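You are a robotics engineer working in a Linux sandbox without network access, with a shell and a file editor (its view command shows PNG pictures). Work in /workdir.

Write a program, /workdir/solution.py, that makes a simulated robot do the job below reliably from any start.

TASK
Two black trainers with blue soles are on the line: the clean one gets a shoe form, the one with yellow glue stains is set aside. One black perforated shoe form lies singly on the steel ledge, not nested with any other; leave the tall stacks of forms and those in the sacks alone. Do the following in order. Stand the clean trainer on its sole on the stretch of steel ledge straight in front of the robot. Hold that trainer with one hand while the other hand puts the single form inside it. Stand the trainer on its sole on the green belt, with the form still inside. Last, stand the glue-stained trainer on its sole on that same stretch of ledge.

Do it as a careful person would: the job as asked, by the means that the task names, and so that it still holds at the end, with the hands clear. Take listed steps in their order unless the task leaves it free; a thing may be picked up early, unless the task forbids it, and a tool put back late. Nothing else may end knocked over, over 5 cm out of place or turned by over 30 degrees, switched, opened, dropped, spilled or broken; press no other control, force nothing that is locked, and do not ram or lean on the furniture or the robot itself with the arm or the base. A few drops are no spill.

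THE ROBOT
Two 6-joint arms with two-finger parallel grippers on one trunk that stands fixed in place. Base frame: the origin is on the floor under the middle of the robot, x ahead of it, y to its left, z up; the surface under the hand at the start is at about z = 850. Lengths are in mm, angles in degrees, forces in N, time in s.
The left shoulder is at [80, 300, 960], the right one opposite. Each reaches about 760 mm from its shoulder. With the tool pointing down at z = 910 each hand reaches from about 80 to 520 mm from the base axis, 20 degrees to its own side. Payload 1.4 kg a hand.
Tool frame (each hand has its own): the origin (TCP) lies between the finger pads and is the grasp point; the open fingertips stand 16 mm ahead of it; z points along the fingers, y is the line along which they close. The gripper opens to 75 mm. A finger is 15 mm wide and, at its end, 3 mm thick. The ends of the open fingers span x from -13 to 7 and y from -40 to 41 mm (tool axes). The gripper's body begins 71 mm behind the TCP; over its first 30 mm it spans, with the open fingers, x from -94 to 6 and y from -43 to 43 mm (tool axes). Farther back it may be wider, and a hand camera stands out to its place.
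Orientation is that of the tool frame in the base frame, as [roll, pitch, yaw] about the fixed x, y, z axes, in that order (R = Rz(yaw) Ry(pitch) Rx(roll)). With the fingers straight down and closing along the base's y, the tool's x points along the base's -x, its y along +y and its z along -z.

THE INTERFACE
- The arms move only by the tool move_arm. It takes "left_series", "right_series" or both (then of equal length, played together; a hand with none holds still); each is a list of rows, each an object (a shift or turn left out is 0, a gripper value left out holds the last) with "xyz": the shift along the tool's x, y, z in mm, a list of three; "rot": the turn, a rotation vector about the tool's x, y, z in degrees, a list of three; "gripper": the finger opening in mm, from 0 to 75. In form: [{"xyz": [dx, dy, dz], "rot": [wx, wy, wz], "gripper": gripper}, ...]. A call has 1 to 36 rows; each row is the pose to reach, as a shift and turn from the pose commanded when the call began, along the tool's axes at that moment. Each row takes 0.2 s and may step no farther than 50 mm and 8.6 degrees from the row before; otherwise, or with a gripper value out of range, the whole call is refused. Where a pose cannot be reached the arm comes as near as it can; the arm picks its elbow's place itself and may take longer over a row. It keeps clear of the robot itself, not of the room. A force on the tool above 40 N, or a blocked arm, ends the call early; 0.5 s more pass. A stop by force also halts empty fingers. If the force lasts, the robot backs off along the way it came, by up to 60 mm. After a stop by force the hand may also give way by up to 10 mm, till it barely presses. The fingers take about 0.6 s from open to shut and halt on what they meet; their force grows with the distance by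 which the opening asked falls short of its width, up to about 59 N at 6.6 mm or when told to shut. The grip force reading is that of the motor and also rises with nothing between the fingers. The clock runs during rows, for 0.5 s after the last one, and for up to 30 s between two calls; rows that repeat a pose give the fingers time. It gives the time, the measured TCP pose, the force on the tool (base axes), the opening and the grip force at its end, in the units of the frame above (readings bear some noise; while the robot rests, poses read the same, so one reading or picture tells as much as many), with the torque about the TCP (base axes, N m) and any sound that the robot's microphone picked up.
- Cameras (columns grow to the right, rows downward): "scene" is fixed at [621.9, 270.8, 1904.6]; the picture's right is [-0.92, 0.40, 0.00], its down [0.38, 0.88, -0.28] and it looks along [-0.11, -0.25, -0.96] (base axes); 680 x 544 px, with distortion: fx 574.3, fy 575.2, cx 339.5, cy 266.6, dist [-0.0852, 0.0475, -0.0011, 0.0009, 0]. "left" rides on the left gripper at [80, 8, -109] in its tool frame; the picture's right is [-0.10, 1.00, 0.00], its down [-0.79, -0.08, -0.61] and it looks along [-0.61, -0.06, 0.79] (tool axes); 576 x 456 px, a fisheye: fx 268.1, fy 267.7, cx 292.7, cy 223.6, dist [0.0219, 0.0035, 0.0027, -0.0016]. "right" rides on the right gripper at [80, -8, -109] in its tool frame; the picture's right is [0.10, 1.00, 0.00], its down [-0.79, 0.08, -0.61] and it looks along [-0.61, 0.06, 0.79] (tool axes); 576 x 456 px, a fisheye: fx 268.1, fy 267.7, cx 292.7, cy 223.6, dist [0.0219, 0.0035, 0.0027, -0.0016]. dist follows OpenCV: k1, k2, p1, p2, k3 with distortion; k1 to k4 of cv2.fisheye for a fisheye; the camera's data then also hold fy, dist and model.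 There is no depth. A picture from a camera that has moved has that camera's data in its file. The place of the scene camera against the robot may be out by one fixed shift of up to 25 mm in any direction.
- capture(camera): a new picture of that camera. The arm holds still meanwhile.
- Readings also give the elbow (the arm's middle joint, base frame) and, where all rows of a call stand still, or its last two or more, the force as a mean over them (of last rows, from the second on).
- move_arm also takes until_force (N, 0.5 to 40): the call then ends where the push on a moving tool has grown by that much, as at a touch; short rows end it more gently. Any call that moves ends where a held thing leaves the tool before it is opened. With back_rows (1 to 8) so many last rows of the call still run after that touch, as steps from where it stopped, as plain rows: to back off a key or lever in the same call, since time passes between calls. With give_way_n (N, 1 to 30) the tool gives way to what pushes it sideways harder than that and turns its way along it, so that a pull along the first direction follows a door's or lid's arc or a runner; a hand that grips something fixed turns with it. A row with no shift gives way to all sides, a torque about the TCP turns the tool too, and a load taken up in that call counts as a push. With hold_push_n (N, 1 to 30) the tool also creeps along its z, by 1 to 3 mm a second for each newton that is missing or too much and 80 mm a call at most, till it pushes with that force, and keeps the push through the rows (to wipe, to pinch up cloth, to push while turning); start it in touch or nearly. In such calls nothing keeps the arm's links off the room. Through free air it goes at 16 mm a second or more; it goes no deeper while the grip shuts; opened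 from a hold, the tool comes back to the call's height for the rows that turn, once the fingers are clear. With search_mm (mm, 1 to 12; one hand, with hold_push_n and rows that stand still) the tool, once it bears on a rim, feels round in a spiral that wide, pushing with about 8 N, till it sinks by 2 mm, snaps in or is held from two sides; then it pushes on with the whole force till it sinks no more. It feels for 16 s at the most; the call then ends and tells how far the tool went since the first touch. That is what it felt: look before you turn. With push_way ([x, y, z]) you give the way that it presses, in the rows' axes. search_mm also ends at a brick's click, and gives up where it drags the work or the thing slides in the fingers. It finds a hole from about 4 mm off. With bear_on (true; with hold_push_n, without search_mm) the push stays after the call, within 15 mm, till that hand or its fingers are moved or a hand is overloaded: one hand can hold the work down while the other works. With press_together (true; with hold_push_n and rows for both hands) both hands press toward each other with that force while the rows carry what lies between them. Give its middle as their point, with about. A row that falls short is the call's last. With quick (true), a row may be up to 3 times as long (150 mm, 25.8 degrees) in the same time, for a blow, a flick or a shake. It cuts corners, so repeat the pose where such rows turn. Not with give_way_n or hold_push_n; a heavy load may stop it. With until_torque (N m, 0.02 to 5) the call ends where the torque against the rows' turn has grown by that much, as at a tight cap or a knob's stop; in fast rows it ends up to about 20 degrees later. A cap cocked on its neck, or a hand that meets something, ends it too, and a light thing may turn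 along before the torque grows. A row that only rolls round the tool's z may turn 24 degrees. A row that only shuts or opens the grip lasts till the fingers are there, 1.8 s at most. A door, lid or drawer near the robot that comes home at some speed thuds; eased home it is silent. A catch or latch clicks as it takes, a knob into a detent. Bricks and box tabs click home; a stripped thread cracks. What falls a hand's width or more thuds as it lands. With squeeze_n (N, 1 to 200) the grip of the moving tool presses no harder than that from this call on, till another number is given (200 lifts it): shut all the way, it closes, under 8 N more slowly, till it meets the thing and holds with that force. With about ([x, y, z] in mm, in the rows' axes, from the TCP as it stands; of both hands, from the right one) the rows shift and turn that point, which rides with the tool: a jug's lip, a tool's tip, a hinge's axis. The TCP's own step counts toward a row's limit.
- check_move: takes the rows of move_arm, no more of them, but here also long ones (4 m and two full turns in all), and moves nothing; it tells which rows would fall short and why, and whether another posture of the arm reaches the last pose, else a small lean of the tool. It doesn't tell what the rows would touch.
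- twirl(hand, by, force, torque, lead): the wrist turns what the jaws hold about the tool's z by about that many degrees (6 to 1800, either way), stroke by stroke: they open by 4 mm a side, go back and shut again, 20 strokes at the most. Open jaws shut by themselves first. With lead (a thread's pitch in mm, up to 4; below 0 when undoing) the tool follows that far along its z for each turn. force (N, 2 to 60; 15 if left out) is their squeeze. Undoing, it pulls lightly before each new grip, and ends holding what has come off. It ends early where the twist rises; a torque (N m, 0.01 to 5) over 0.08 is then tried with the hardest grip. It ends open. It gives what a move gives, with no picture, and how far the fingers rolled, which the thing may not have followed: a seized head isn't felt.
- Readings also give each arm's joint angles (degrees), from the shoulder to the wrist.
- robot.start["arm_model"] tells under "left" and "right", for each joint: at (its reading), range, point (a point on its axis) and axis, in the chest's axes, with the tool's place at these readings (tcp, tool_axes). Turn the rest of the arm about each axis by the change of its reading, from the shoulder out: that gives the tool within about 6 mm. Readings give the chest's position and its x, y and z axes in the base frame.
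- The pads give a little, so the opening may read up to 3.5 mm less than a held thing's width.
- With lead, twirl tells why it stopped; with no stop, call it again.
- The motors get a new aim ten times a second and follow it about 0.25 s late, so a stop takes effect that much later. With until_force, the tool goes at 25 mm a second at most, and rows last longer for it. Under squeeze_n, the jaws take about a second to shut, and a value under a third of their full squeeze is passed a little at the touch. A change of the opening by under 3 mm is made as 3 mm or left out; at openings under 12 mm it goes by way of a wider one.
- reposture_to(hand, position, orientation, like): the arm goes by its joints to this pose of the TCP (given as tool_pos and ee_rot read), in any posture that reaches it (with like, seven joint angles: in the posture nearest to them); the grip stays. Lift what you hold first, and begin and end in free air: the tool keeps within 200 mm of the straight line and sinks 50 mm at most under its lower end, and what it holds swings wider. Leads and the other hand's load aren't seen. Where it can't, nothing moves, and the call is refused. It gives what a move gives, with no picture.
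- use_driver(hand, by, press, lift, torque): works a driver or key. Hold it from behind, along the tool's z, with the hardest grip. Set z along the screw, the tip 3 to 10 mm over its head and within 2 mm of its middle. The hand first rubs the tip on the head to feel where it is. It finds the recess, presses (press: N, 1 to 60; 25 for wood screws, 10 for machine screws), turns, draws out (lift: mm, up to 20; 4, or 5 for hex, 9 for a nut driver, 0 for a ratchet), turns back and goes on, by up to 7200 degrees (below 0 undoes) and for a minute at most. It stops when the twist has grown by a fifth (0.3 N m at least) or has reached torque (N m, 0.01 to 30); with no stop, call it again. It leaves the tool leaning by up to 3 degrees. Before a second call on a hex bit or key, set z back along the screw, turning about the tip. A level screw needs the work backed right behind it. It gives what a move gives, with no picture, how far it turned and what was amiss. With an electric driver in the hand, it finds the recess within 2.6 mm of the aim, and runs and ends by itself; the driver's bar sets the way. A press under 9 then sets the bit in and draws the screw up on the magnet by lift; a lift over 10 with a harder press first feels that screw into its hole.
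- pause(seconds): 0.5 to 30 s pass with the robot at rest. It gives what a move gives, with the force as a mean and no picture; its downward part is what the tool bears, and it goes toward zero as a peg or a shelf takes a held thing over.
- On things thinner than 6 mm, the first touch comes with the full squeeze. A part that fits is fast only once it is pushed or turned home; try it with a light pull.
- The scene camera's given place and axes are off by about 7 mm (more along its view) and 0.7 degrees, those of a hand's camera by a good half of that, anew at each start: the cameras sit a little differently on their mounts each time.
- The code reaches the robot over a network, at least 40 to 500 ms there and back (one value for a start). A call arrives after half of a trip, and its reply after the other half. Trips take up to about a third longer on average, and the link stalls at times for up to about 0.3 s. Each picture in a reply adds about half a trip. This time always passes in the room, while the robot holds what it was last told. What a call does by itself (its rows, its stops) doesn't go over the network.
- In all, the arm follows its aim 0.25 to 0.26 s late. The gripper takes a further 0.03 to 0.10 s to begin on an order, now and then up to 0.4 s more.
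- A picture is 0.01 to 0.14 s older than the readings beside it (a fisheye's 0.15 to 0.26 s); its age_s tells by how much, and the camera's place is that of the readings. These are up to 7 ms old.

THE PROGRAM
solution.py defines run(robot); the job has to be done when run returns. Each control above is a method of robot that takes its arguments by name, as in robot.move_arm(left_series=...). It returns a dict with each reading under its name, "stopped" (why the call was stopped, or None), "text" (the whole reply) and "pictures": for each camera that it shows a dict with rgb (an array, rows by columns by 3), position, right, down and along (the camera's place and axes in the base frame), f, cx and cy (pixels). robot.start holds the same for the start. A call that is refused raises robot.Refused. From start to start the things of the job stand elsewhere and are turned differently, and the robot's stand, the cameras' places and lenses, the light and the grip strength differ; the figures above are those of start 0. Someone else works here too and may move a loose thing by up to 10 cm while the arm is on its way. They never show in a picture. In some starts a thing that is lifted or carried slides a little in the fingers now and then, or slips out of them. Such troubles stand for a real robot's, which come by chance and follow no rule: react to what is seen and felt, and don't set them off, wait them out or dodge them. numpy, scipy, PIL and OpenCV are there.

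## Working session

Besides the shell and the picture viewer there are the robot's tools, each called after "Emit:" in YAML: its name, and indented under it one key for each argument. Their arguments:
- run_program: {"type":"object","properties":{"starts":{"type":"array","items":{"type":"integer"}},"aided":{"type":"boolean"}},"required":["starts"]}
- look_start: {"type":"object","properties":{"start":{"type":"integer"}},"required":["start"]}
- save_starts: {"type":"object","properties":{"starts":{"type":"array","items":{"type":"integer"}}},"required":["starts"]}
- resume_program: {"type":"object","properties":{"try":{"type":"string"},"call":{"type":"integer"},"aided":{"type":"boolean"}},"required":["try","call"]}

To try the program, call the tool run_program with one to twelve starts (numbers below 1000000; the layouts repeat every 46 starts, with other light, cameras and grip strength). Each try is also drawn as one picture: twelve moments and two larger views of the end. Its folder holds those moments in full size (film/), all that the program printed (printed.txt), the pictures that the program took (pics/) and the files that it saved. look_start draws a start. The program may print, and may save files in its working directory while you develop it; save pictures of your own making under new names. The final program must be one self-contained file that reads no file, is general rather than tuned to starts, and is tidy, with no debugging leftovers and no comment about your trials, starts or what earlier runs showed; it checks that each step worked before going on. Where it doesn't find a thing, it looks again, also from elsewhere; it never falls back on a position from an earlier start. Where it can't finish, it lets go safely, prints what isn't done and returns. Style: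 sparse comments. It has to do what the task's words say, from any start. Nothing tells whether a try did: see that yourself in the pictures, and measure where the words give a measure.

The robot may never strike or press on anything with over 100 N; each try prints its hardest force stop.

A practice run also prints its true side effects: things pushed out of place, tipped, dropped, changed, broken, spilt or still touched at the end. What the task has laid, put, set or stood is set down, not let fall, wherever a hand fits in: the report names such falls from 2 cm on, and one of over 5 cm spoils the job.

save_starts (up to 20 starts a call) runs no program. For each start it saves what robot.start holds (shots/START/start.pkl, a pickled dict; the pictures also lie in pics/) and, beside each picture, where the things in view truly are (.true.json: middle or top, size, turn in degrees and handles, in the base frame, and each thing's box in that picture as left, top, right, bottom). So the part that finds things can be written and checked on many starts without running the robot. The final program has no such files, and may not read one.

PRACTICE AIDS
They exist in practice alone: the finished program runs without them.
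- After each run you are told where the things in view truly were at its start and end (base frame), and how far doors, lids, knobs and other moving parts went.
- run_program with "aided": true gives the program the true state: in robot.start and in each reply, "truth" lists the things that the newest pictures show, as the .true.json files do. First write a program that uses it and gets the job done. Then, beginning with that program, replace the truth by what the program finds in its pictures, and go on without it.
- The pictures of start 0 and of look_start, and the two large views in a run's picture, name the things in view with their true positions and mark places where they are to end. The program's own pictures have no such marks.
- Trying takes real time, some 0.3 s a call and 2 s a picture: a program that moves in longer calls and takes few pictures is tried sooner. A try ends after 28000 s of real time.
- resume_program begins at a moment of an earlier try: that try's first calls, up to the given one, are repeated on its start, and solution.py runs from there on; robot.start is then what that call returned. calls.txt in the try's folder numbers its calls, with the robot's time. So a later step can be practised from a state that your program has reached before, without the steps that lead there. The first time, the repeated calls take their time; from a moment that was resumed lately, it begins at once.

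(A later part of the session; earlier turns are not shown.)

View /workdir/runs/028_start176/film.png

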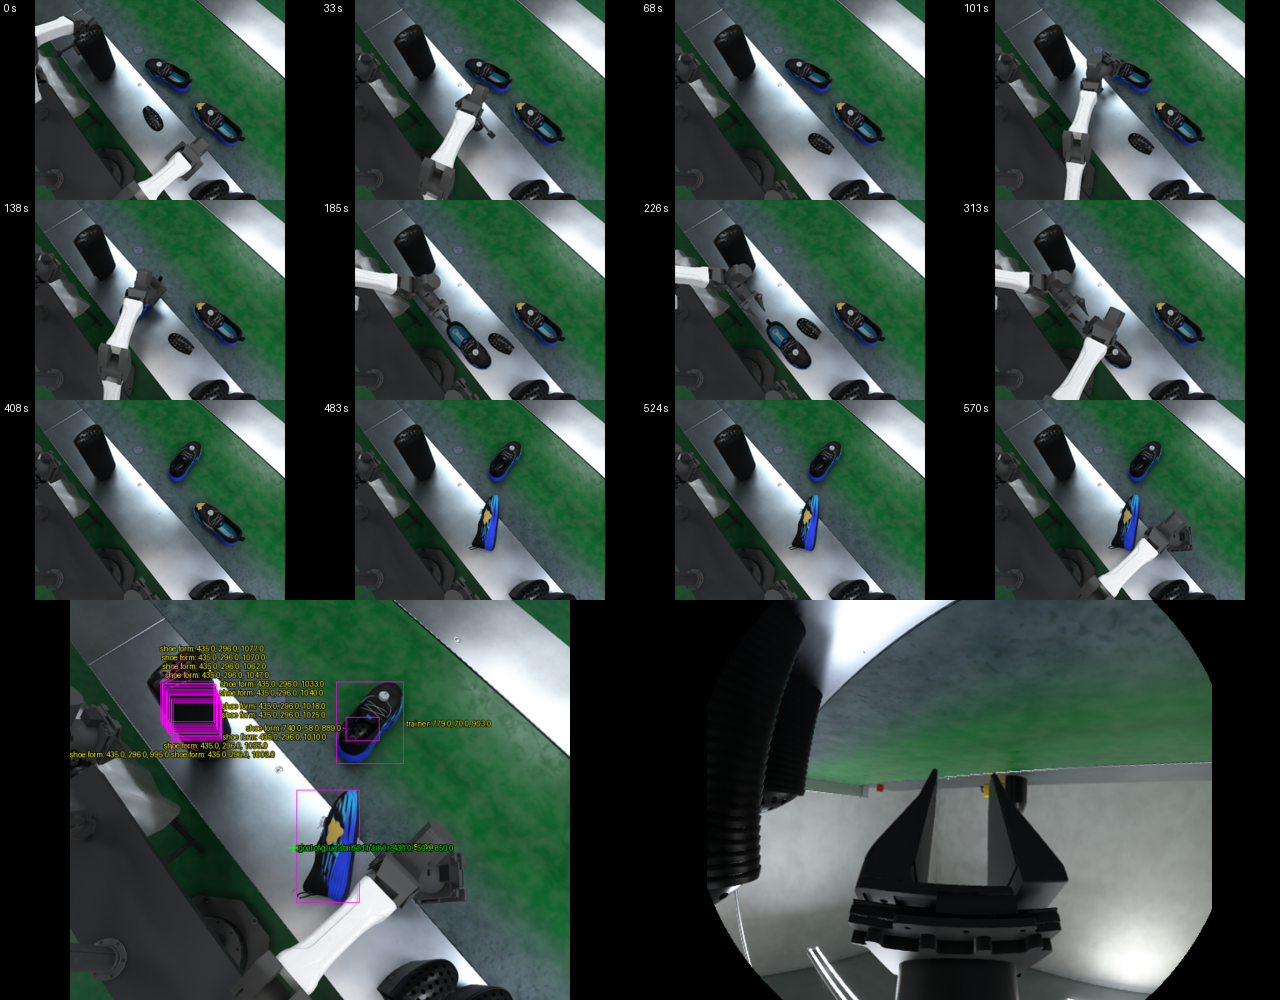

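View /workdir/runs/028_start178/film.png

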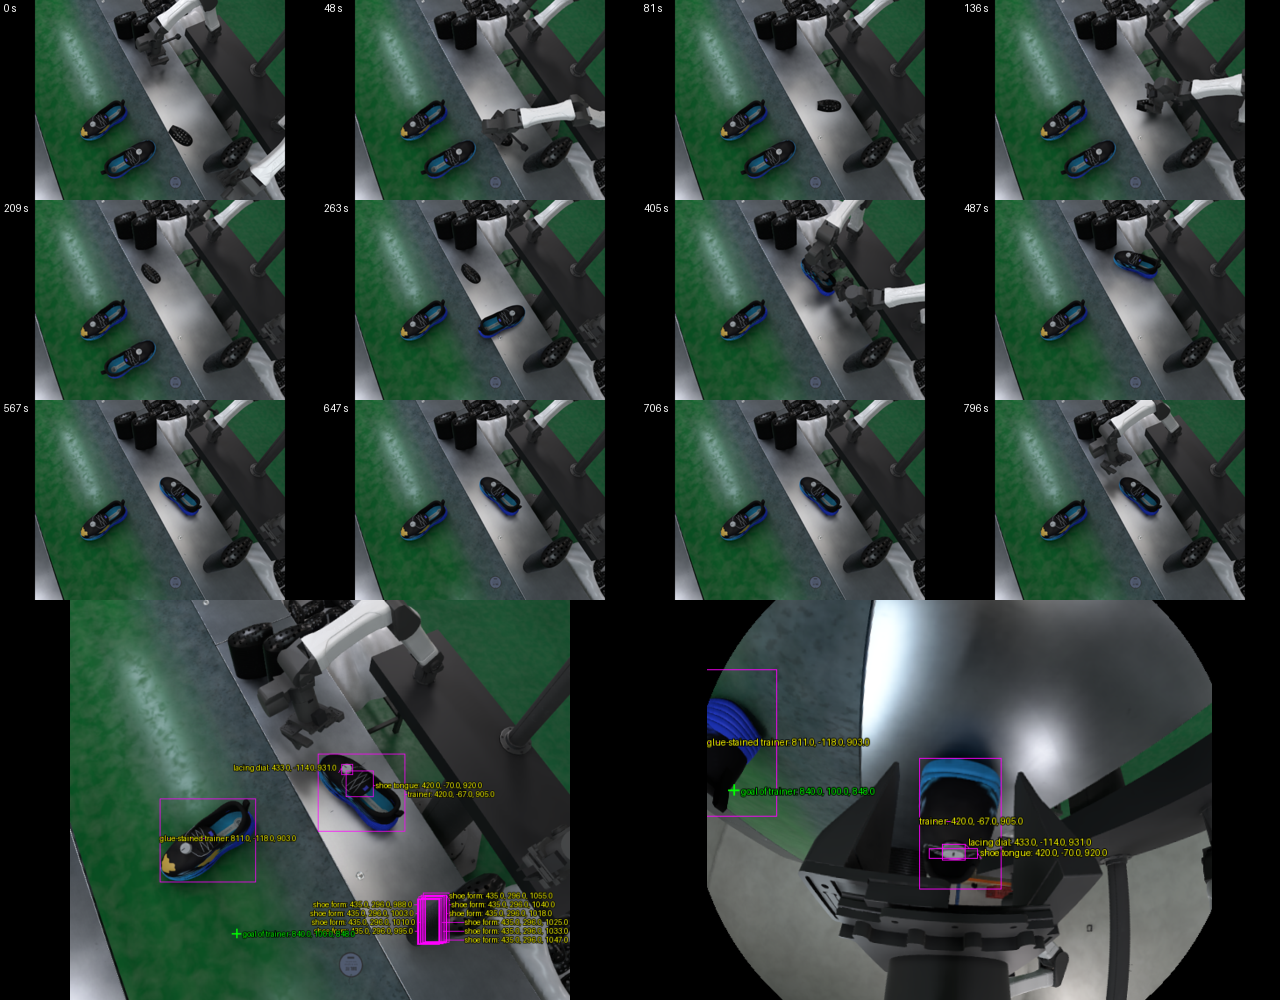

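```bash
cd /workdir; ls runs/028_start178/pics/*.png | xargs -n1 basename | tr '\n' ' '; echo; sed -n 255,345p runs/028_start178/calls.txt | cut -c1-200; cat dev/mont.py
```

```text
000_left.png 000_right.png 000_scene.png 015_left.png 017_right.png 021_scene.png 028_left.png 035_left.png 039_left.png 059_scene.png 064_right.png 068_right.png 072_right.png 077_right.png 088_scene.png 093_left.png 099_left.png 102_left.png 121_scene.png 126_right.png 129_right.png 133_right.png 150_scene.png 155_left.png 159_left.png 165_left.png 170_left.png 187_scene.png 191_right.png 196_right.png 201_right.png 217_scene.png 221_left.png 225_left.png 228_left.png 232_left.png 239_right.png 243_right.png 246_right.png 250_right.png 255_right.png 261_right.png 266_right.png 271_right.png 273_right.png 277_right.png 284_right.png 288_right.png 291_right.png 294_right.png 298_right.png 302_right.png 311_scene.png 317_left.png 319_right.png 322_scene.png 323_scene.png 329_left.png 331_right.png 334_scene.png 335_scene.png 341_left.png 343_right.png 346_scene.png 350_left.png 353_left.png 358_left.png 363_left.png 378_scene.png 384_left.png 386_right.png 389_scene.png 393_right.png 396_scene.png 402_left.png 404_right.png 407_scene.png 411_right.png 414_scene.png 420_left.png 422_right.png 425_scene.png 429_right.png 432_scene.png 438_left.png 440_right.png 443_scene.png 447_left.png 450_left.png 454_left.png 460_right.png 468_scene.png 474_left.png 476_right.png 479_scene.png 483_right.png 
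255 411.5 s move_arm
256 412.7 s pause
257 413.0 s capture
258 414.5 s move_arm
259 415.5 s move_arm
260 416.8 s pause
261 417.0 s capture
262 423.0 s move_arm
263 424.3 s move_arm
264 425.6 s pause
265 425.9 s capture
266 427.3 s move_arm
267 428.4 s move_arm
268 429.8 s move_arm
269 431.0 s move_arm
270 437.0 s move_arm
271 438.0 s move_arm
272 442.8 s move_arm
273 443.0 s capture
274 448.4 s move_arm
275 449.6 s move_arm
276 452.1 s move_arm
277 453.3 s move_arm
278 454.5 s pause
279 454.8 s capture
280 456.2 s pause
281 456.4 s capture
282 459.2 s move_arm
283 462.0 s move_arm
284 462.2 s capture
285 468.4 s capture
286 473.4 s move_arm
287 474.8 s move_arm
288 477.2 s move_arm
289 478.5 s move_arm
290 479.8 s pause
291 480.0 s capture
292 481.4 s pause
293 481.7 s capture
294 484.3 s move_arm
295 486.7 s move_arm
296 486.9 s capture
297 493.2 s capture
298 498.4 s move_arm
299 499.7 s move_arm
300 502.3 s move_arm
301 503.7 s move_arm
302 504.9 s pause
303 505.1 s capture
304 506.6 s pause
305 506.8 s capture
306 509.5 s move_arm
307 512.1 s move_arm
308 512.3 s capture
309 526.9 s move_arm
310 528.0 s move_arm
311 529.3 s pause
312 529.6 s capture
313 531.4 s move_arm
314 532.7 s pause
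315 533.0 s capture
316 535.3 s move_arm
317 536.3 s move_arm
318 537.2 s move_arm
319 538.5 s pause
320 538.7 s capture
321 540.2 s move_arm
322 541.1 s move_arm
323 542.4 s pause
324 542.6 s capture
325 544.2 s move_arm
326 545.2 s move_arm
327 546.6 s move_arm
328 547.7 s move_arm
329 549.8 s move_arm
330 551.6 s move_arm
331 552.5 s move_arm
332 554.1 s move_arm
333 555.1 s move_arm
334 556.2 s move_arm
335 557.9 s move_arm
336 558.8 s move_arm
337 560.0 s move_arm
338 566.9 s move_arm
339 567.2 s capture
340 572.4 s move_arm
341 573.7 s move_arm
342 576.3 s move_arm
343 577.6 s move_arm
344 578.9 s pause
345 579.2 s capture
import sys,cv2,numpy as np
def mont(files,out,cols=3,scale=1.0,labels=None):
    ims=[cv2.imread(f) if isinstance(f,str) else f for f in files]
    h=max(i.shape[0] for i in ims);w=max(i.shape[1] for i in ims)
    rows=(len(ims)+cols-1)//cols
    M=np.zeros((rows*h,cols*w,3),np.uint8)
    for k,i in enumerate(ims):
        i=i.copy()
        l=labels[k] if labels else (files[k][-34:] if isinstance(files[k],str) else str(k))
        cv2.putText(i,l,(4,16),cv2.FONT_HERSHEY_SIMPLEX,0.5,(0,255,255),1)
        M[k//cols*h:k//cols*h+i.shape[0],k%cols*w:k%cols*w+i.shape[1]]=i
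    if scale!=1: M=cv2.resize(M,None,fx=scale,fy=scale,interpolation=cv2.INTER_AREA if scale<1 else cv2.INTER_CUBIC)
    cv2.imwrite(out,M)
if __name__=='__main__':
    mont(sys.argv[4:],sys.argv[1],int(sys.argv[2]),float(sys.argv[3]))
```

```bash
cd /workdir; sed -n 300,382p runs/028_start176/calls.txt | cut -c1-160;  ls runs/028_start176/pics/3*.png | xargs -n1 basename | tr '\n' ' '
```

```text
300 423.2 s move_arm
301 424.0 s move_arm
302 424.8 s move_arm
303 425.9 s pause
304 425.9 s capture
305 427.1 s move_arm
306 427.9 s move_arm
307 428.6 s move_arm
308 429.7 s pause
309 429.8 s capture
310 431.9 s move_arm
311 432.6 s move_arm
312 435.4 s move_arm
313 437.5 s move_arm
314 440.0 s move_arm
315 440.8 s reposture_to
316 441.9 s move_arm
317 443.1 s move_arm
318 443.9 s move_arm
319 445.1 s move_arm
320 449.1 s move_arm
321 449.1 s capture
322 454.2 s move_arm
323 455.4 s move_arm
324 457.7 s move_arm
325 458.7 s move_arm
326 459.8 s pause
327 459.9 s capture
328 461.0 s pause
329 461.1 s capture
330 463.5 s move_arm
331 465.9 s move_arm
332 466.0 s capture
333 476.8 s move_arm
334 477.8 s move_arm
335 478.9 s pause
336 478.9 s capture
337 483.1 s move_arm
338 483.2 s capture
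339 487.7 s move_arm
340 489.3 s move_arm
341 491.5 s move_arm
342 492.5 s move_arm
343 493.6 s pause
344 493.6 s capture
345 494.8 s pause
346 494.9 s capture
347 497.1 s move_arm
348 499.3 s move_arm
349 499.4 s capture
350 506.3 s capture
351 511.3 s move_arm
352 512.5 s move_arm
353 514.8 s move_arm
354 516.0 s move_arm
355 517.2 s pause
356 517.3 s capture
357 518.5 s pause
358 518.5 s capture
359 521.1 s move_arm
360 523.5 s move_arm
361 523.5 s capture
362 533.1 s move_arm
363 534.5 s move_arm
364 535.6 s pause
365 535.6 s capture
366 540.2 s move_arm
367 540.3 s capture
368 545.2 s move_arm
369 546.4 s move_arm
370 548.9 s move_arm
371 549.9 s move_arm
372 550.9 s pause
373 551.0 s capture
374 552.1 s pause
375 552.2 s capture
376 554.7 s move_arm
377 557.0 s move_arm
378 557.1 s capture
379 567.4 s move_arm
380 569.3 s move_arm
381 570.3 s pause
382 570.4 s capture
304_scene.png 308_right.png 311_right.png 314_right.png 329_scene.png 333_right.png 337_right.png 342_right.png 348_right.png 360_scene.png 366_left.png 368_right.png 371_scene.png 375_right.png 377_scene.png 383_left.png 385_right.png 388_scene.png 389_scene.png 395_left.png 397_right.png 
```

```bash
cd /workdir; P=runs/028_start178/pics; python dev/mont.py view/a.png 4 0.7 $P/217_scene.png $P/239_right.png $P/250_right.png $P/255_right.png $P/261_right.png $P/266_right.png $P/271_right.png $P/273_right.png $P/277_right.png $P/284_right.png $P/288_right.png $P/291_right.png $P/294_right.png $P/298_right.png $P/302_right.png $P/311_scene.png; P=runs/028_start176/pics; python dev/mont.py view/b.png 4 0.7 $P/304_scene.png $P/308_right.png $P/311_right.png $P/314_right.png $P/329_scene.png $P/333_right.png $P/337_right.png $P/342_right.png $P/348_right.png $P/360_scene.png $P/366_left.png $P/368_right.png
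```

```text
(no output)
```

View /workdir/view/a.png

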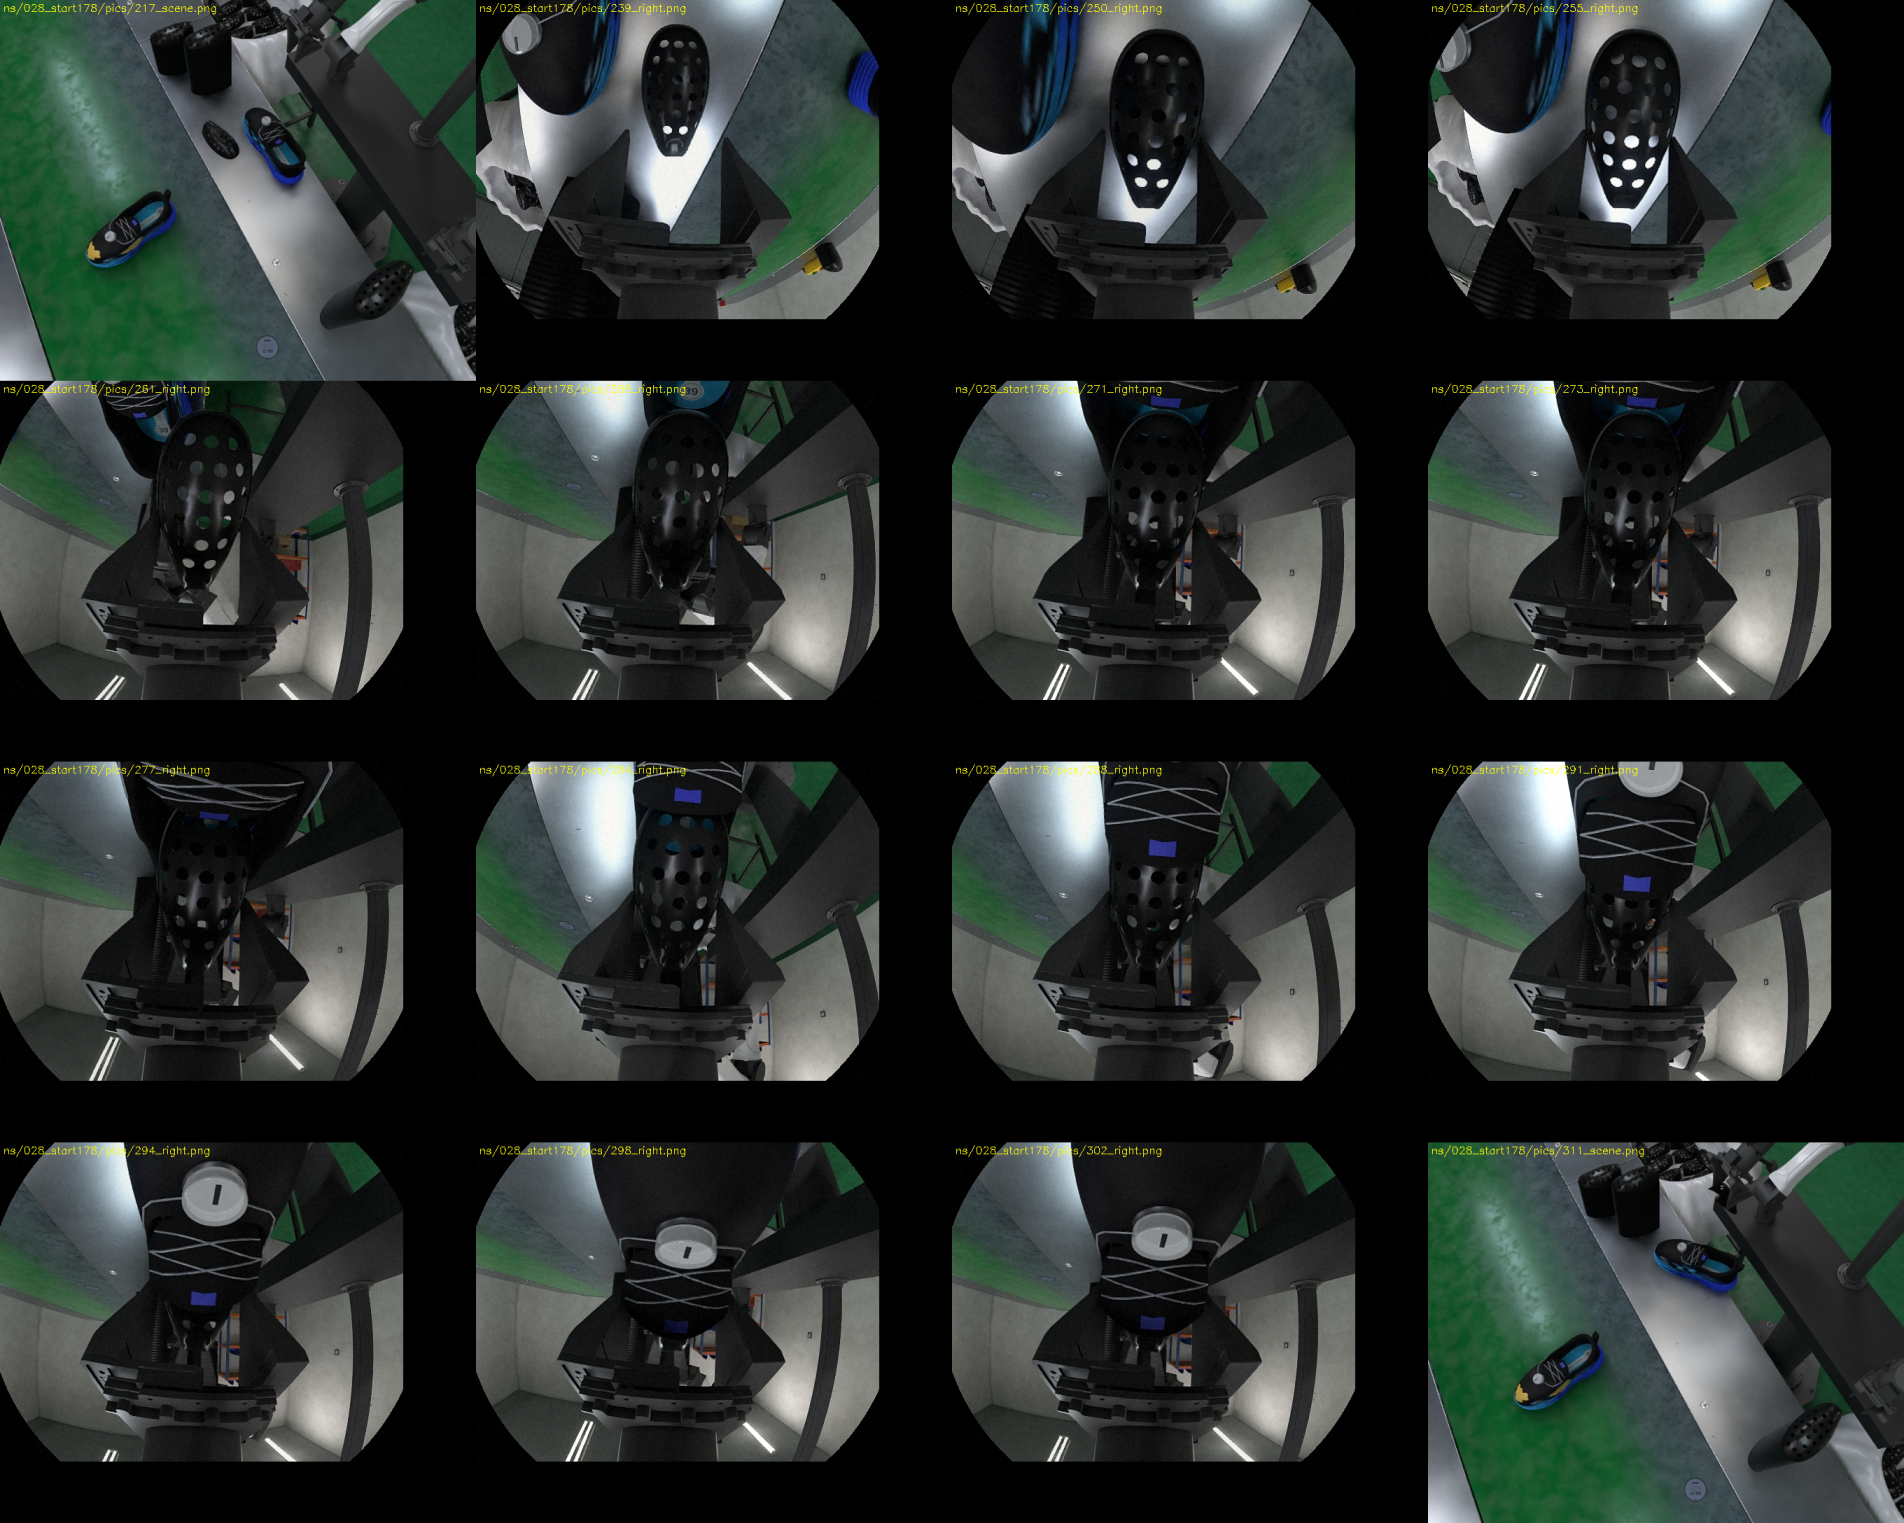

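View /workdir/view/b.png

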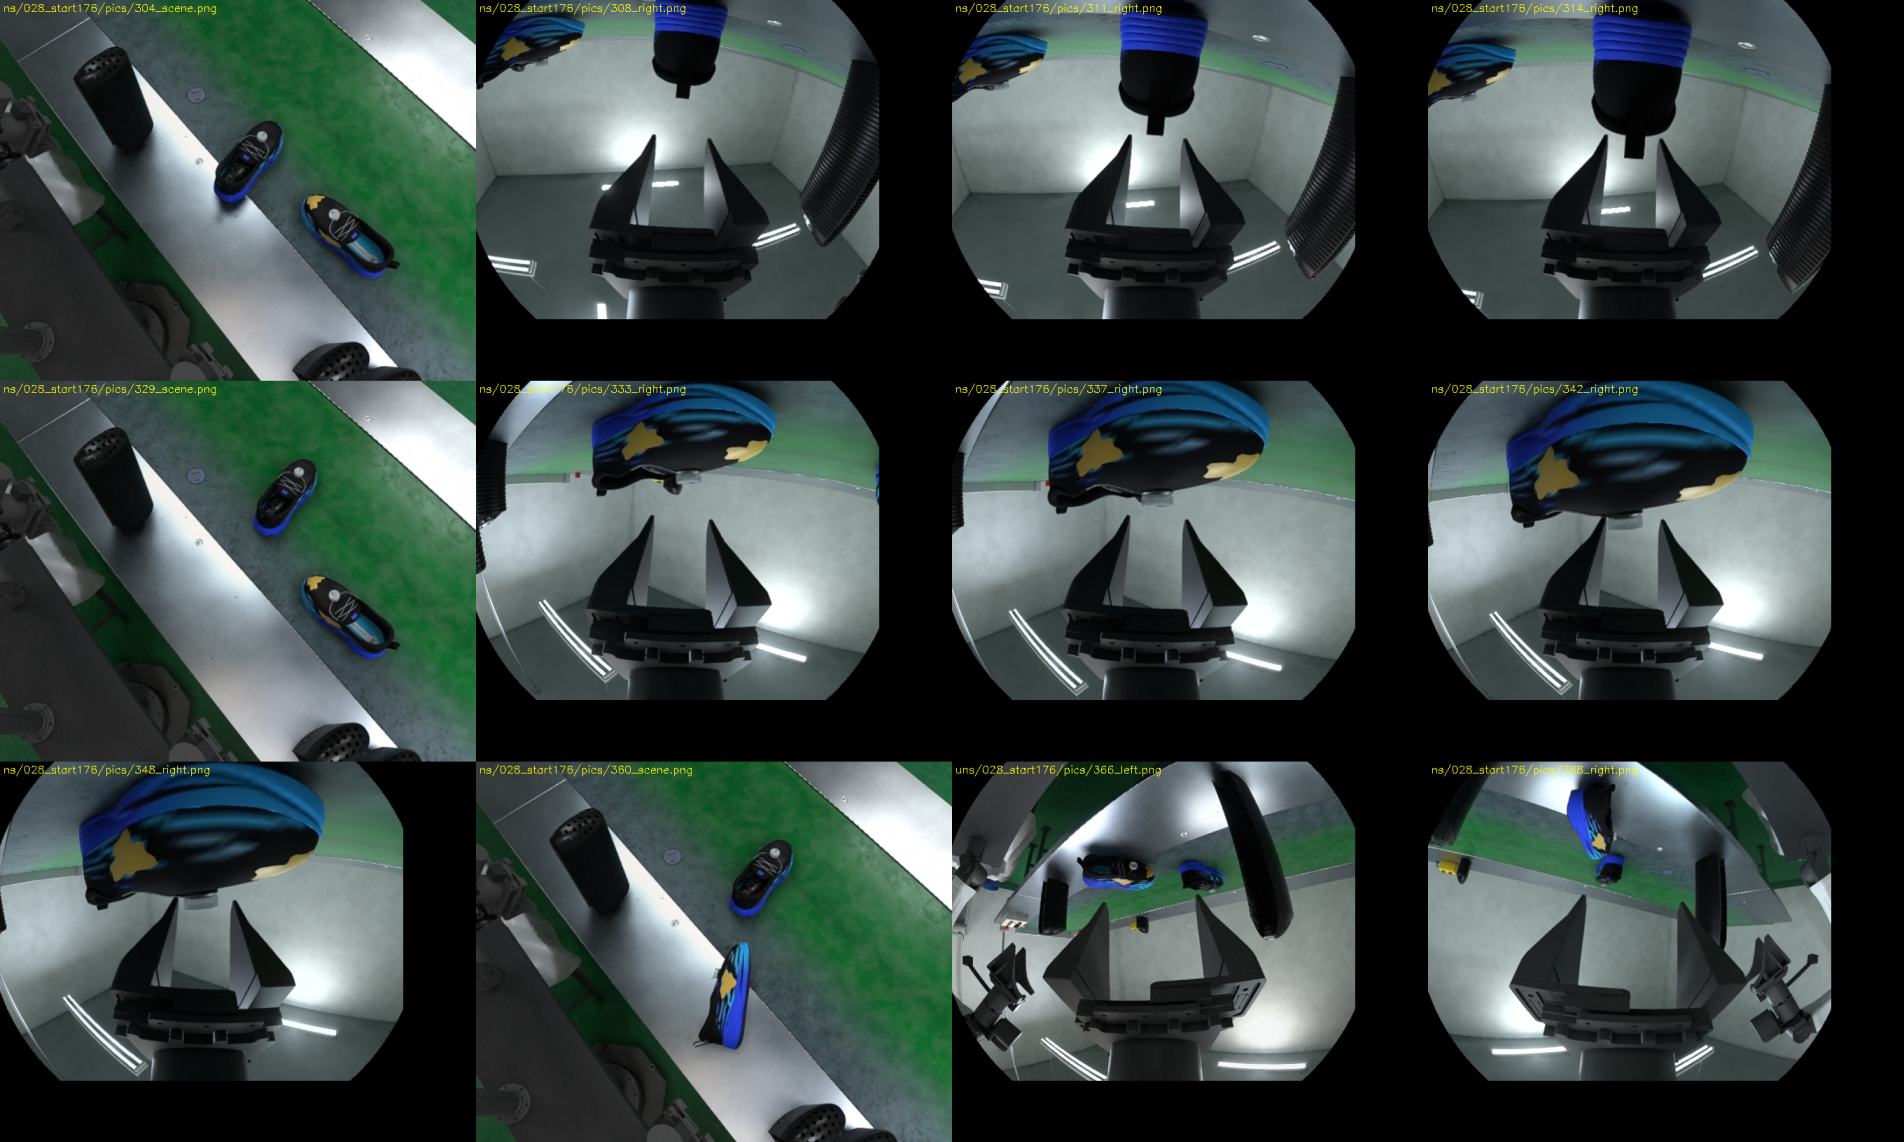

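```bash
cd /workdir; cat src/bc_plan.py
```

```text
# ---------------------------------------------------------------- planning

TRAINER_BLOCKS = [(-124, -120, 10, 112), (-96, -92, 32, 98), (-82, 40, 46, 86), (40, 86, 46, 68)]
BLOCKS = {"clean": TRAINER_BLOCKS, "stained": TRAINER_BLOCKS, "form": [(-36, 30, 34, 40)]}
TRAINER_BALLS = np.array([(x, 0, 45, 46) for x in (-86, -43, 0, 43, 86)], float)
BODY = {"clean": TRAINER_BALLS, "stained": TRAINER_BALLS,
        "form": np.array([(-42, 0, 16, 32), (-8, 0, 12, 35), (30, 0, 8, 33)], float)}
SHELF = [(-380, 380, 110, 50)], stand(25, 0, 90)
# What is gripped: the opening before, the squeeze, the gaps that mean a hold, and the lift.
GRIPS = {"wall": (34, 200, (2, 14), 30), "form": (75, 20, (58, 71), 22),
         "tab": (40, 200, (7, 21), 8), "dial": (42, 25, (17, 28), 6)}


class Grasp:
    """A way to take a thing: the tool's pose in the thing's frame and the poses that lead there."""

    def __init__(self, kind, T, cost, approach, spare=0):
        self.kind, self.T, self.cost = kind, T, cost
        self.opening, self.squeeze, self.gaps, self.lift = GRIPS[kind]
        self.carries = kind in ("wall", "form")
        self.poses = np.array([shift(*-back * T[:2, 2], up) @ T for back, up in approach] + [T @ shift(z=-spare)])


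def wall_grasp(y, azimuth, pitch):
    return Grasp("wall", tool(-46 if azimuth else -52, y, 63, azimuth, pitch), 1.0, [(35, 56), (0, 38)])


def tab_grasp(azimuth, pitch):
    askew = abs(azimuth) > 40
    T = tool(-125, 0, 105 if askew else 102, azimuth, pitch) @ shift(z=-7)
    return Grasp("tab", T, 1.0 + abs(azimuth) / 60 + 2 * askew, [(60, 18), (22, 8)])


def dial_grasp(azimuth, pitch, spare=0):
    T = tool(48.8, 0, 83, azimuth, pitch) @ shift(z=-np.interp(pitch, [10, 25], [8, 2]))
    return Grasp("dial", T, 1.6 + abs(wrap(azimuth - 180)) / 200 + spare / 2, [(60, 28), (16 + spare, 18)], spare)


def form_grasp(x, azimuth, pitch, lean=0):
    """The pads have to meet near the widest place, or they squeeze the form out."""
    flat = np.cos(np.radians(pitch))
    tips = tool(x + 25 * max(-flat if azimuth else flat, 0), 0, 1 + max(4 * flat, -9 * flat), azimuth, pitch)
    glare = 0 if azimuth else max(75 - pitch, 0) / 25
    return Grasp("form", shift(z=0.6 * abs(lean)) @ spin(X, lean) @ tips @ shift(z=-16),
                 1.0 + abs(pitch - 90) / 150 + glare + abs(lean) / 3, [(0, 55), (0, 22)])


def nose(x, z, slope):
    """The form's pose in the trainer's frame, by the place of its tip and its slope."""
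    return shift(x, 0, z) @ spin(Y, slope) @ shift(-62.5)


WALLS = ([wall_grasp(y, 0, pitch) for y in (-37, 37) for pitch in (45, 55, 68, 82, 98)]
         + [wall_grasp(y, 180, pitch) for y in (-37, 37) for pitch in (53, 65, 80)])
TABS = [tab_grasp(azimuth, pitch) for pitch in (22, 10) for azimuth in (-15, 0, 15)]
FAR_TABS = [tab_grasp(azimuth, 4) for azimuth in (-90, -78, 78, 90)]
DIALS = [dial_grasp(azimuth, *how) for how in ((16,), (11,), (25,), (11, 8)) for azimuth in range(80, 281, 10)]
FORM_GRASPS = [form_grasp(-10, azimuth, pitch) for azimuth in (0, 180) for pitch in (52, 65, 80, 95, 110)]
ODD_FORM_GRASPS = [form_grasp(-10, *how) for how in product((0, 180), (47, 58, 72, 88, 102, 120), (0, -8, 8))]
GRASPS = dict.fromkeys(MESH, WALLS + TABS + FAR_TABS + DIALS) | {"form": FORM_GRASPS + ODD_FORM_GRASPS}
LATER_GRASPS = dict.fromkeys(MESH, WALLS + TABS[:3] + DIALS[1:21:3]) | {"form": FORM_GRASPS}
HOLDS = [Grasp("tab", tool(-133, 0, 101, 0, pitch), 0, [(45, 14), (22, 6)]) for pitch in (10, 17, 24)]
FILLS = [form_grasp(-20, 180, pitch) for pitch in (91, 98, 106, 114)]
# From beside the trainer the form's tip goes down behind the tongue, lifts it, and goes on under it.
BESIDE = shift(y=[80, -80, 45, -45, 0]) @ nose(35, 125, 40)
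DOWN = np.array([nose(-40, 105, 48), nose(-41, 53, 51), nose(-34, 36, 52)])
LIFT = np.array([nose(-21, 34, 49), nose(-18, 50, 39), nose(-12, 71, 29), nose(-3, 86, 24), nose(3, 92, 23)])
UNDER = np.array([nose(10, 80, 23), nose(17, 61, 27), nose(27, 44, 32), nose(36, 27, 39)])


def load(name, G):
    return np.c_[place(inv(G), BODY[name][:, :3]), BODY[name][:, 3]]


def move_cost(grasp, A, B):
    """The cost of taking a thing from the poses A to the poses B."""
    x, y = np.moveaxis((B @ grasp.T)[..., :2, 3] - (A @ grasp.T)[..., :2, 3], -1, 0)
    distance, turn = np.hypot(x, y), wrap(heading(B) - heading(A))
    if grasp.carries:
        return distance / 2000 + np.abs(turn) / 600
    cost = np.where((distance < 360) & (np.abs(turn) < 100), distance / 400 + np.abs(turn) / 120, np.inf)
    if grasp.kind == "dial":
        # The dial would open if the trailing trainer turned farther to the left than the hand.
        bearing, fade = np.radians(wrap(np.degrees(np.arctan2(y, x)) - heading(A))), np.exp(-distance / 122)
        by_itself = np.degrees(bearing - 2 * np.arctan(np.tan(bearing / 2) * fade)) - 8 * (1 - fade)
        return cost + np.maximum(by_itself - turn, 0) ** 2 / 150
    # A forefoot that skids sideways lags, and tips the trainer if the tab is held from the side.
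    x, y = np.moveaxis(((B - A) @ [60, 0, 0, 1])[..., :2], -1, 0)
    course = np.radians(heading(A) + turn / 2)
    skid = np.abs(y * np.cos(course) - x * np.sin(course)) + np.hypot(x, y) * np.abs(turn) / 250
    return cost + (skid / (16 if grasp in FAR_TABS else 65)) ** 2


def cheapest(options, most):
    return sorted((option for option in options if option[0] < np.inf), key=lambda option: option[0])[:most]


def toll(slack, room):
    return np.where((slack > 0.3) & (room > 3), 2 * np.exp(-np.abs(slack) / 7) + 6 * np.exp(-np.abs(room) / 8), np.inf)


class World:
    """Where the things, the ledge and the stacks are, and which moves they leave open."""

    def __init__(self, things, ledge, stacks):
        self.things, self.ledge = things, ledge
        self.to_stacks = cv2.distanceTransform(1 - stacks, cv2.DIST_L2, 5) * CELL - CELL / 2
        y, taken = GRID[0, :, 1], np.r_[1, stacks.any(0)[1:-1], 1] > 0
        ends = zip(y[taken], y[taken][1:])
        self.right, self.left = min(((a, b) for a, b in ends if b - a > 350), key=lambda end: abs(sum(end)))
        self.tried = {name: [] for name in things}  # hands and grasps that have left it where it is
        self.last_seen = dict(things)
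        self.nearer = 0  # how much of the margin round the stacks is given up

    def update(self, things):
        for name, T in things.items():
            if name not in self.last_seen or (apart(self.last_seen[name], T) > np.array([30, 15])).any():
                self.tried[name] = []
        self.things, self.last_seen = things, dict(things)

    def doubt(self, name, hand, grasp):
        alike = [other for side, other in self.tried[name] if side == hand and other.kind == grasp.kind]
        return 0.7 * len(alike) + 2 * alike.count(grasp)

    def clearance(self, points, radii, skip):
        """Free space round balls. That to the stacks, which are known least, counts for less."""
        i, j = np.moveaxis(np.clip(np.round((points[..., :2] - GRID[0, 0]) / CELL).astype(int), 0,
                                   np.array(GRID.shape[:2]) - 1), -1, 0)
        nearest = distance_to(*SHELF, points)
        for name, T in self.things.items():
            if name not in skip:
                nearest = np.minimum(nearest, distance_to(BLOCKS[name], T, points))
        return np.minimum(nearest - radii, 0.55 * (self.to_stacks[i, j] + self.nearer - radii)).min(-1)

    def room(self, arm_balls, skip=()):
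        """Free space round an arm. Above the table, which is known best, less of it is asked for."""
        centres, radii = arm_balls
        above = (centres[..., 2] - TABLE - radii)[..., -LINKS - len(HAND_BALLS):]
        return np.minimum(self.clearance(centres, radii, skip), 2 * above.min(-1) + 18)

    def berth(self, name, P, skip=()):
        """Free space round a thing at the poses P."""
        centres = place(P, BODY[name][:, :3])
        return self.clearance(centres, BODY[name][:, 3], [name, *skip])

    def within(self, name, P, near, far):
        """How far a thing keeps inside these bounds in x, and between the stacks."""
        x, y, _ = np.moveaxis(place(P, BODY[name][:, :3]), -1, 0)
        return (np.minimum.reduce([x - near, far - x, y - self.right, self.left - y]) - BODY[name][:, 3]).min(-1)

    def on_ledge(self, name, P):
        return self.within(name, P, self.ledge - 125, self.ledge + 125)

    def on_belt(self, name, P):
        return self.within(name, P, self.ledge + 140, self.ledge + 680)

    def placements(self, name, skip=()):
        x = np.arange(self.ledge - 68, self.ledge + 90 if name == "form" else 790, 20)
        P = stand(*np.meshgrid(x, np.arange(self.right, self.left, 30), np.arange(0, 360, 15))).reshape(-1, 4, 4)
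        P = P[self.within(name, P, self.ledge - 125, np.inf) > 10]
        return P[self.berth(name, P, skip) > 25]

    def strain(self, hand, poses, gap, skip):
        """The cost of going through each series of tool poses; infinite where the arm can't."""
        q, slack = inverse(hand, poses)
        slack, room = slack.min(-1), np.zeros(len(poses))
        room[slack > 0] = self.room(balls(hand, q[slack > 0][:, [0, -1]], gap), skip).min(-1)
        return toll(slack, room)

    def use(self, hand, grasp, name, P, skip=()):
        return self.strain(hand, P[:, None] @ grasp.poses, grasp.opening, [name, *skip])

    def way(self, hand, name, G, start, goal, grasp):
        """Tool poses that take a thing held at G from start to goal, low over the table, or None."""
        to_thing = lambda s: stand(*np.moveaxis(s, -1, 0))
        lift = grasp.lift * grasp.carries, grasp.lift

        def room(states):
            P = to_thing(states)
            q, slack = inverse(hand, P @ G)
            space = np.minimum(self.room(balls(hand, q, 30), [name]), self.berth(name, P) - 15 * (not lift[0]))
            return np.where(slack > 0.1, np.minimum(space, 8 + 2 * slack), -99)

        first, last = (np.array([*T[:2, 3], heading(T), TABLE + up]) for T, up in zip((start, goal), lift))
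        turn = wrap(last[2] - first[2])
        for last[2] in first[2] + turn, first[2] + turn - 360 * np.sign(turn):
            q = inverse(hand, to_thing(np.linspace(first, last, 30)) @ G)[0]
            if np.abs(np.diff(q[:, 5])).max() < 90:
                high = TABLE + (75 if lift[0] else lift[1])
                corners = route(first, last, room, [self.ledge - 120, self.right, -720, TABLE + lift[0]],
                                [900, self.left, 720, high], np.array([1, 1, 2.2, 3]), 18)
                return corners and rows_along(corners, lambda s: to_thing(s) @ G, 26 if lift[0] else 13)

    def next_move(self, name, P, value):
        """The first move of the cheapest way to bring a thing to one of the poses P, given what each is worth."""
        now = self.things[name]
        costs = {(hand, grasp): self.use(hand, grasp, name, P) for hand, grasp in product(SIDE, LATER_GRASPS[name])}
        landing = {True: 0, False: 5 * np.exp((25 - self.berth(name, P)) / 14)}  # drags end less exactly than carries
        for _ in range(3):
            for (_, grasp), cost in costs.items():
                rest = cost + value + landing[grasp.carries]
                start, end = np.flatnonzero(cost < np.inf), np.argsort(rest)[:1 if grasp.carries else 180:3]
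                onward = (move_cost(grasp, P[start, None], P[end]) + rest[end]).min(1)
                value[start] = np.minimum(value[start], grasp.cost + cost[start] + onward)
        value = np.minimum(value, 20 + np.linalg.norm(P[:, :2, 3] - [self.ledge, 0], axis=1) / 50)
        distance, turn = apart(now, P)
        value[(distance < (7 if name == "form" else 15)) & (turn < 12)] = np.inf
        options = []
        for hand, kind in product(SIDE, GRIPS):
            firsts = [(grasp.cost + self.use(hand, grasp, name, now[None])[0] + self.doubt(name, hand, grasp), grasp)
                      for grasp in GRASPS[name] if grasp.kind == kind]
            ends = []
            for first, grasp in cheapest(firsts, 14):
                total = first + move_cost(grasp, now, P) + value + landing[grasp.carries]
                total[total < np.inf] += self.use(hand, grasp, name, P[total < np.inf])
                ends += [(total[i], hand, grasp, P[i]) for i in np.argsort(total)[[0, 1, 6]]]
            options += cheapest(ends, 8)
        for _, hand, grasp, goal in cheapest(options, 32):
            if self.way(hand, name, grasp.poses[-1], now, goal, grasp):
                return hand, grasp, goal
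        raise Blocked(f"found no way to move the {name}")

    def setups(self, S, F):
        """Each filling hand and grasp, its cost with the trainer at each S and the form at each F, and the holds."""
        skip = ["clean", "form"]
        for hand, holder in ("left", "right"), ("right", "left"):
            holds = np.array([hold.cost + self.use(holder, hold, "clean", S, skip) for hold in HOLDS])
            best_hold = np.array([hold.T for hold in HOLDS])[holds.argmin(0)]
            holding, radii = balls(holder, inverse(holder, S @ best_hold)[0], 14)
            for fill in FILLS:
                poses = S[:, None] @ np.array([DOWN[0], DOWN[-1], LIFT[-1], UNDER[-1]]) @ fill.T
                filling = holds.min(0) + self.strain(hand, poses, 70, skip) + self.doubt("form", hand, fill)
                filling += toll(99, between(balls(hand, inverse(hand, poses[:, 1])[0], 70), (holding, radii)) + 25)
                taking = self.use(hand, fill, "form", F, skip)
                cost, open_to = filling[:, None] + taking, taking < np.inf
                above, taker = (balls(hand, inverse(hand, F[open_to] @ T)[0], 75, load("form", fill.T))
                                for T in fill.poses[[0, -1]])
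                for i in np.flatnonzero(filling < np.inf):
                    room = (distance_to(TRAINER_BLOCKS, S[i], taker[0]) - taker[1]).min(-1)
                    cost[i, open_to] += toll(99, np.minimum(room - 6, between(above, (holding[i], radii)) - 30))
                yield hand, fill, cost, holds.argmin(0)

    def stations(self, name, skip=()):
        S = self.placements(name, skip)
        return S[self.on_ledge(name, S) > 10]

    def off_centre(self, name, S):
        """The cost of places on the ledge: straight ahead and well inside is best."""
        y = S[:, 1, 3]
        to_ends, to_edges = np.minimum(y - self.right - 40, self.left - y), self.on_ledge(name, S)
        return np.abs(y) / 500 + 3 * np.exp(-np.maximum(to_ends - 130, 0) / 25) + np.exp(-to_edges.clip(-9) / 10)

    def staging(self, effort):
        """What is to be moved next before the form can be put in, or the hands' parts if all is ready.
        The effort is what one more move counts for."""
        here, form = self.things["clean"], self.things["form"]
        S, F = self.stations("clean", ["form"]), self.placements("form", ["clean"])
        F = F[self.on_ledge("form", F) > 18]
        handy = np.minimum.reduce([self.use(hand, grasp, "clean", S, ["form"]) for hand, grasp in product(SIDE, WALLS)])
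        S, extra = S[handy < np.inf], handy[handy < np.inf] + effort
        S, extra = np.r_[S, [here]], np.r_[extra, 0 if self.on_ledge("clean", here) > -5 else np.inf]
        extra += self.off_centre("clean", S)
        setups = list(self.setups(S, np.r_[F, [form]]))
        cost = np.minimum.reduce([cost for _, _, cost, _ in setups]) + extra[:, None]
        in_the_way = self.hindrance("form", np.r_[F, [form]], "clean")
        cost[:-1] += in_the_way - in_the_way.min()
        by_trainer = cost[:-1, -1] + toll(99, self.berth("clean", S[:-1]) - 16)
        by_form = cost[:, :-1].min(0) + effort + toll(99, self.berth("form", F) - 16)
        if cost[-1, -1] < min(by_trainer.min(), by_form.min()) + 0.5:
            hand, fill, _, holds = min(setups, key=lambda setup: setup[2][-1, -1])
            return None, (hand, fill, HOLDS[holds[-1]])
        ways = sorted([("clean", S[:-1], by_trainer), ("form", F, by_form)], key=lambda way: way[2].min())
        make_room = "clean", S[:-1], extra[:-1] + toll(99, self.berth("clean", S[:-1]) - 55)
        for name, goals, value in [*ways, make_room]:
            with suppress(Blocked):
                return name, self.toward(name, goals, value)
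        raise Blocked("found no way to bring the trainer and the form together")

    def toward(self, name, goals, value):
        goals, value, P = goals[value < np.inf], value[value < np.inf], self.placements(name)
        if not len(goals):
            raise Blocked(f"found no place for the {name}")
        return self.next_move(name, np.r_[goals, P], np.r_[value - value.min(), np.full(len(P), np.inf)])

    def hindrance(self, name, P, other):
        """The cost of taking the other thing if this one stands at the poses P."""
        S, costs = self.things[other], [np.full(len(P), 15.0)]
        for hand, grasp in product(SIDE, GRASPS[other]):
            cost = grasp.cost + self.use(hand, grasp, other, S[None], [name])[0]
            if cost < np.inf:
                centres, radii = balls(hand, inverse(hand, S @ grasp.poses[-1])[0], grasp.opening)
                costs.append(cost + toll(99, (distance_to(BLOCKS[name], P, centres) - radii).min(-1) - 25))
        return np.min(costs, 0)

    def to_belt(self):
        P = self.placements("clean")
        P = P[self.on_belt("clean", P) > 12]
        crowding = 3 * np.exp(-self.berth("clean", P) / 50) + self.hindrance("clean", P, "stained")
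        return self.toward("clean", P, crowding + 2 * np.exp(-self.on_belt("clean", P) / 40))

    def to_ledge(self):
        S = self.stations("stained")
        return self.toward("stained", S, 2 * self.off_centre("stained", S))
```

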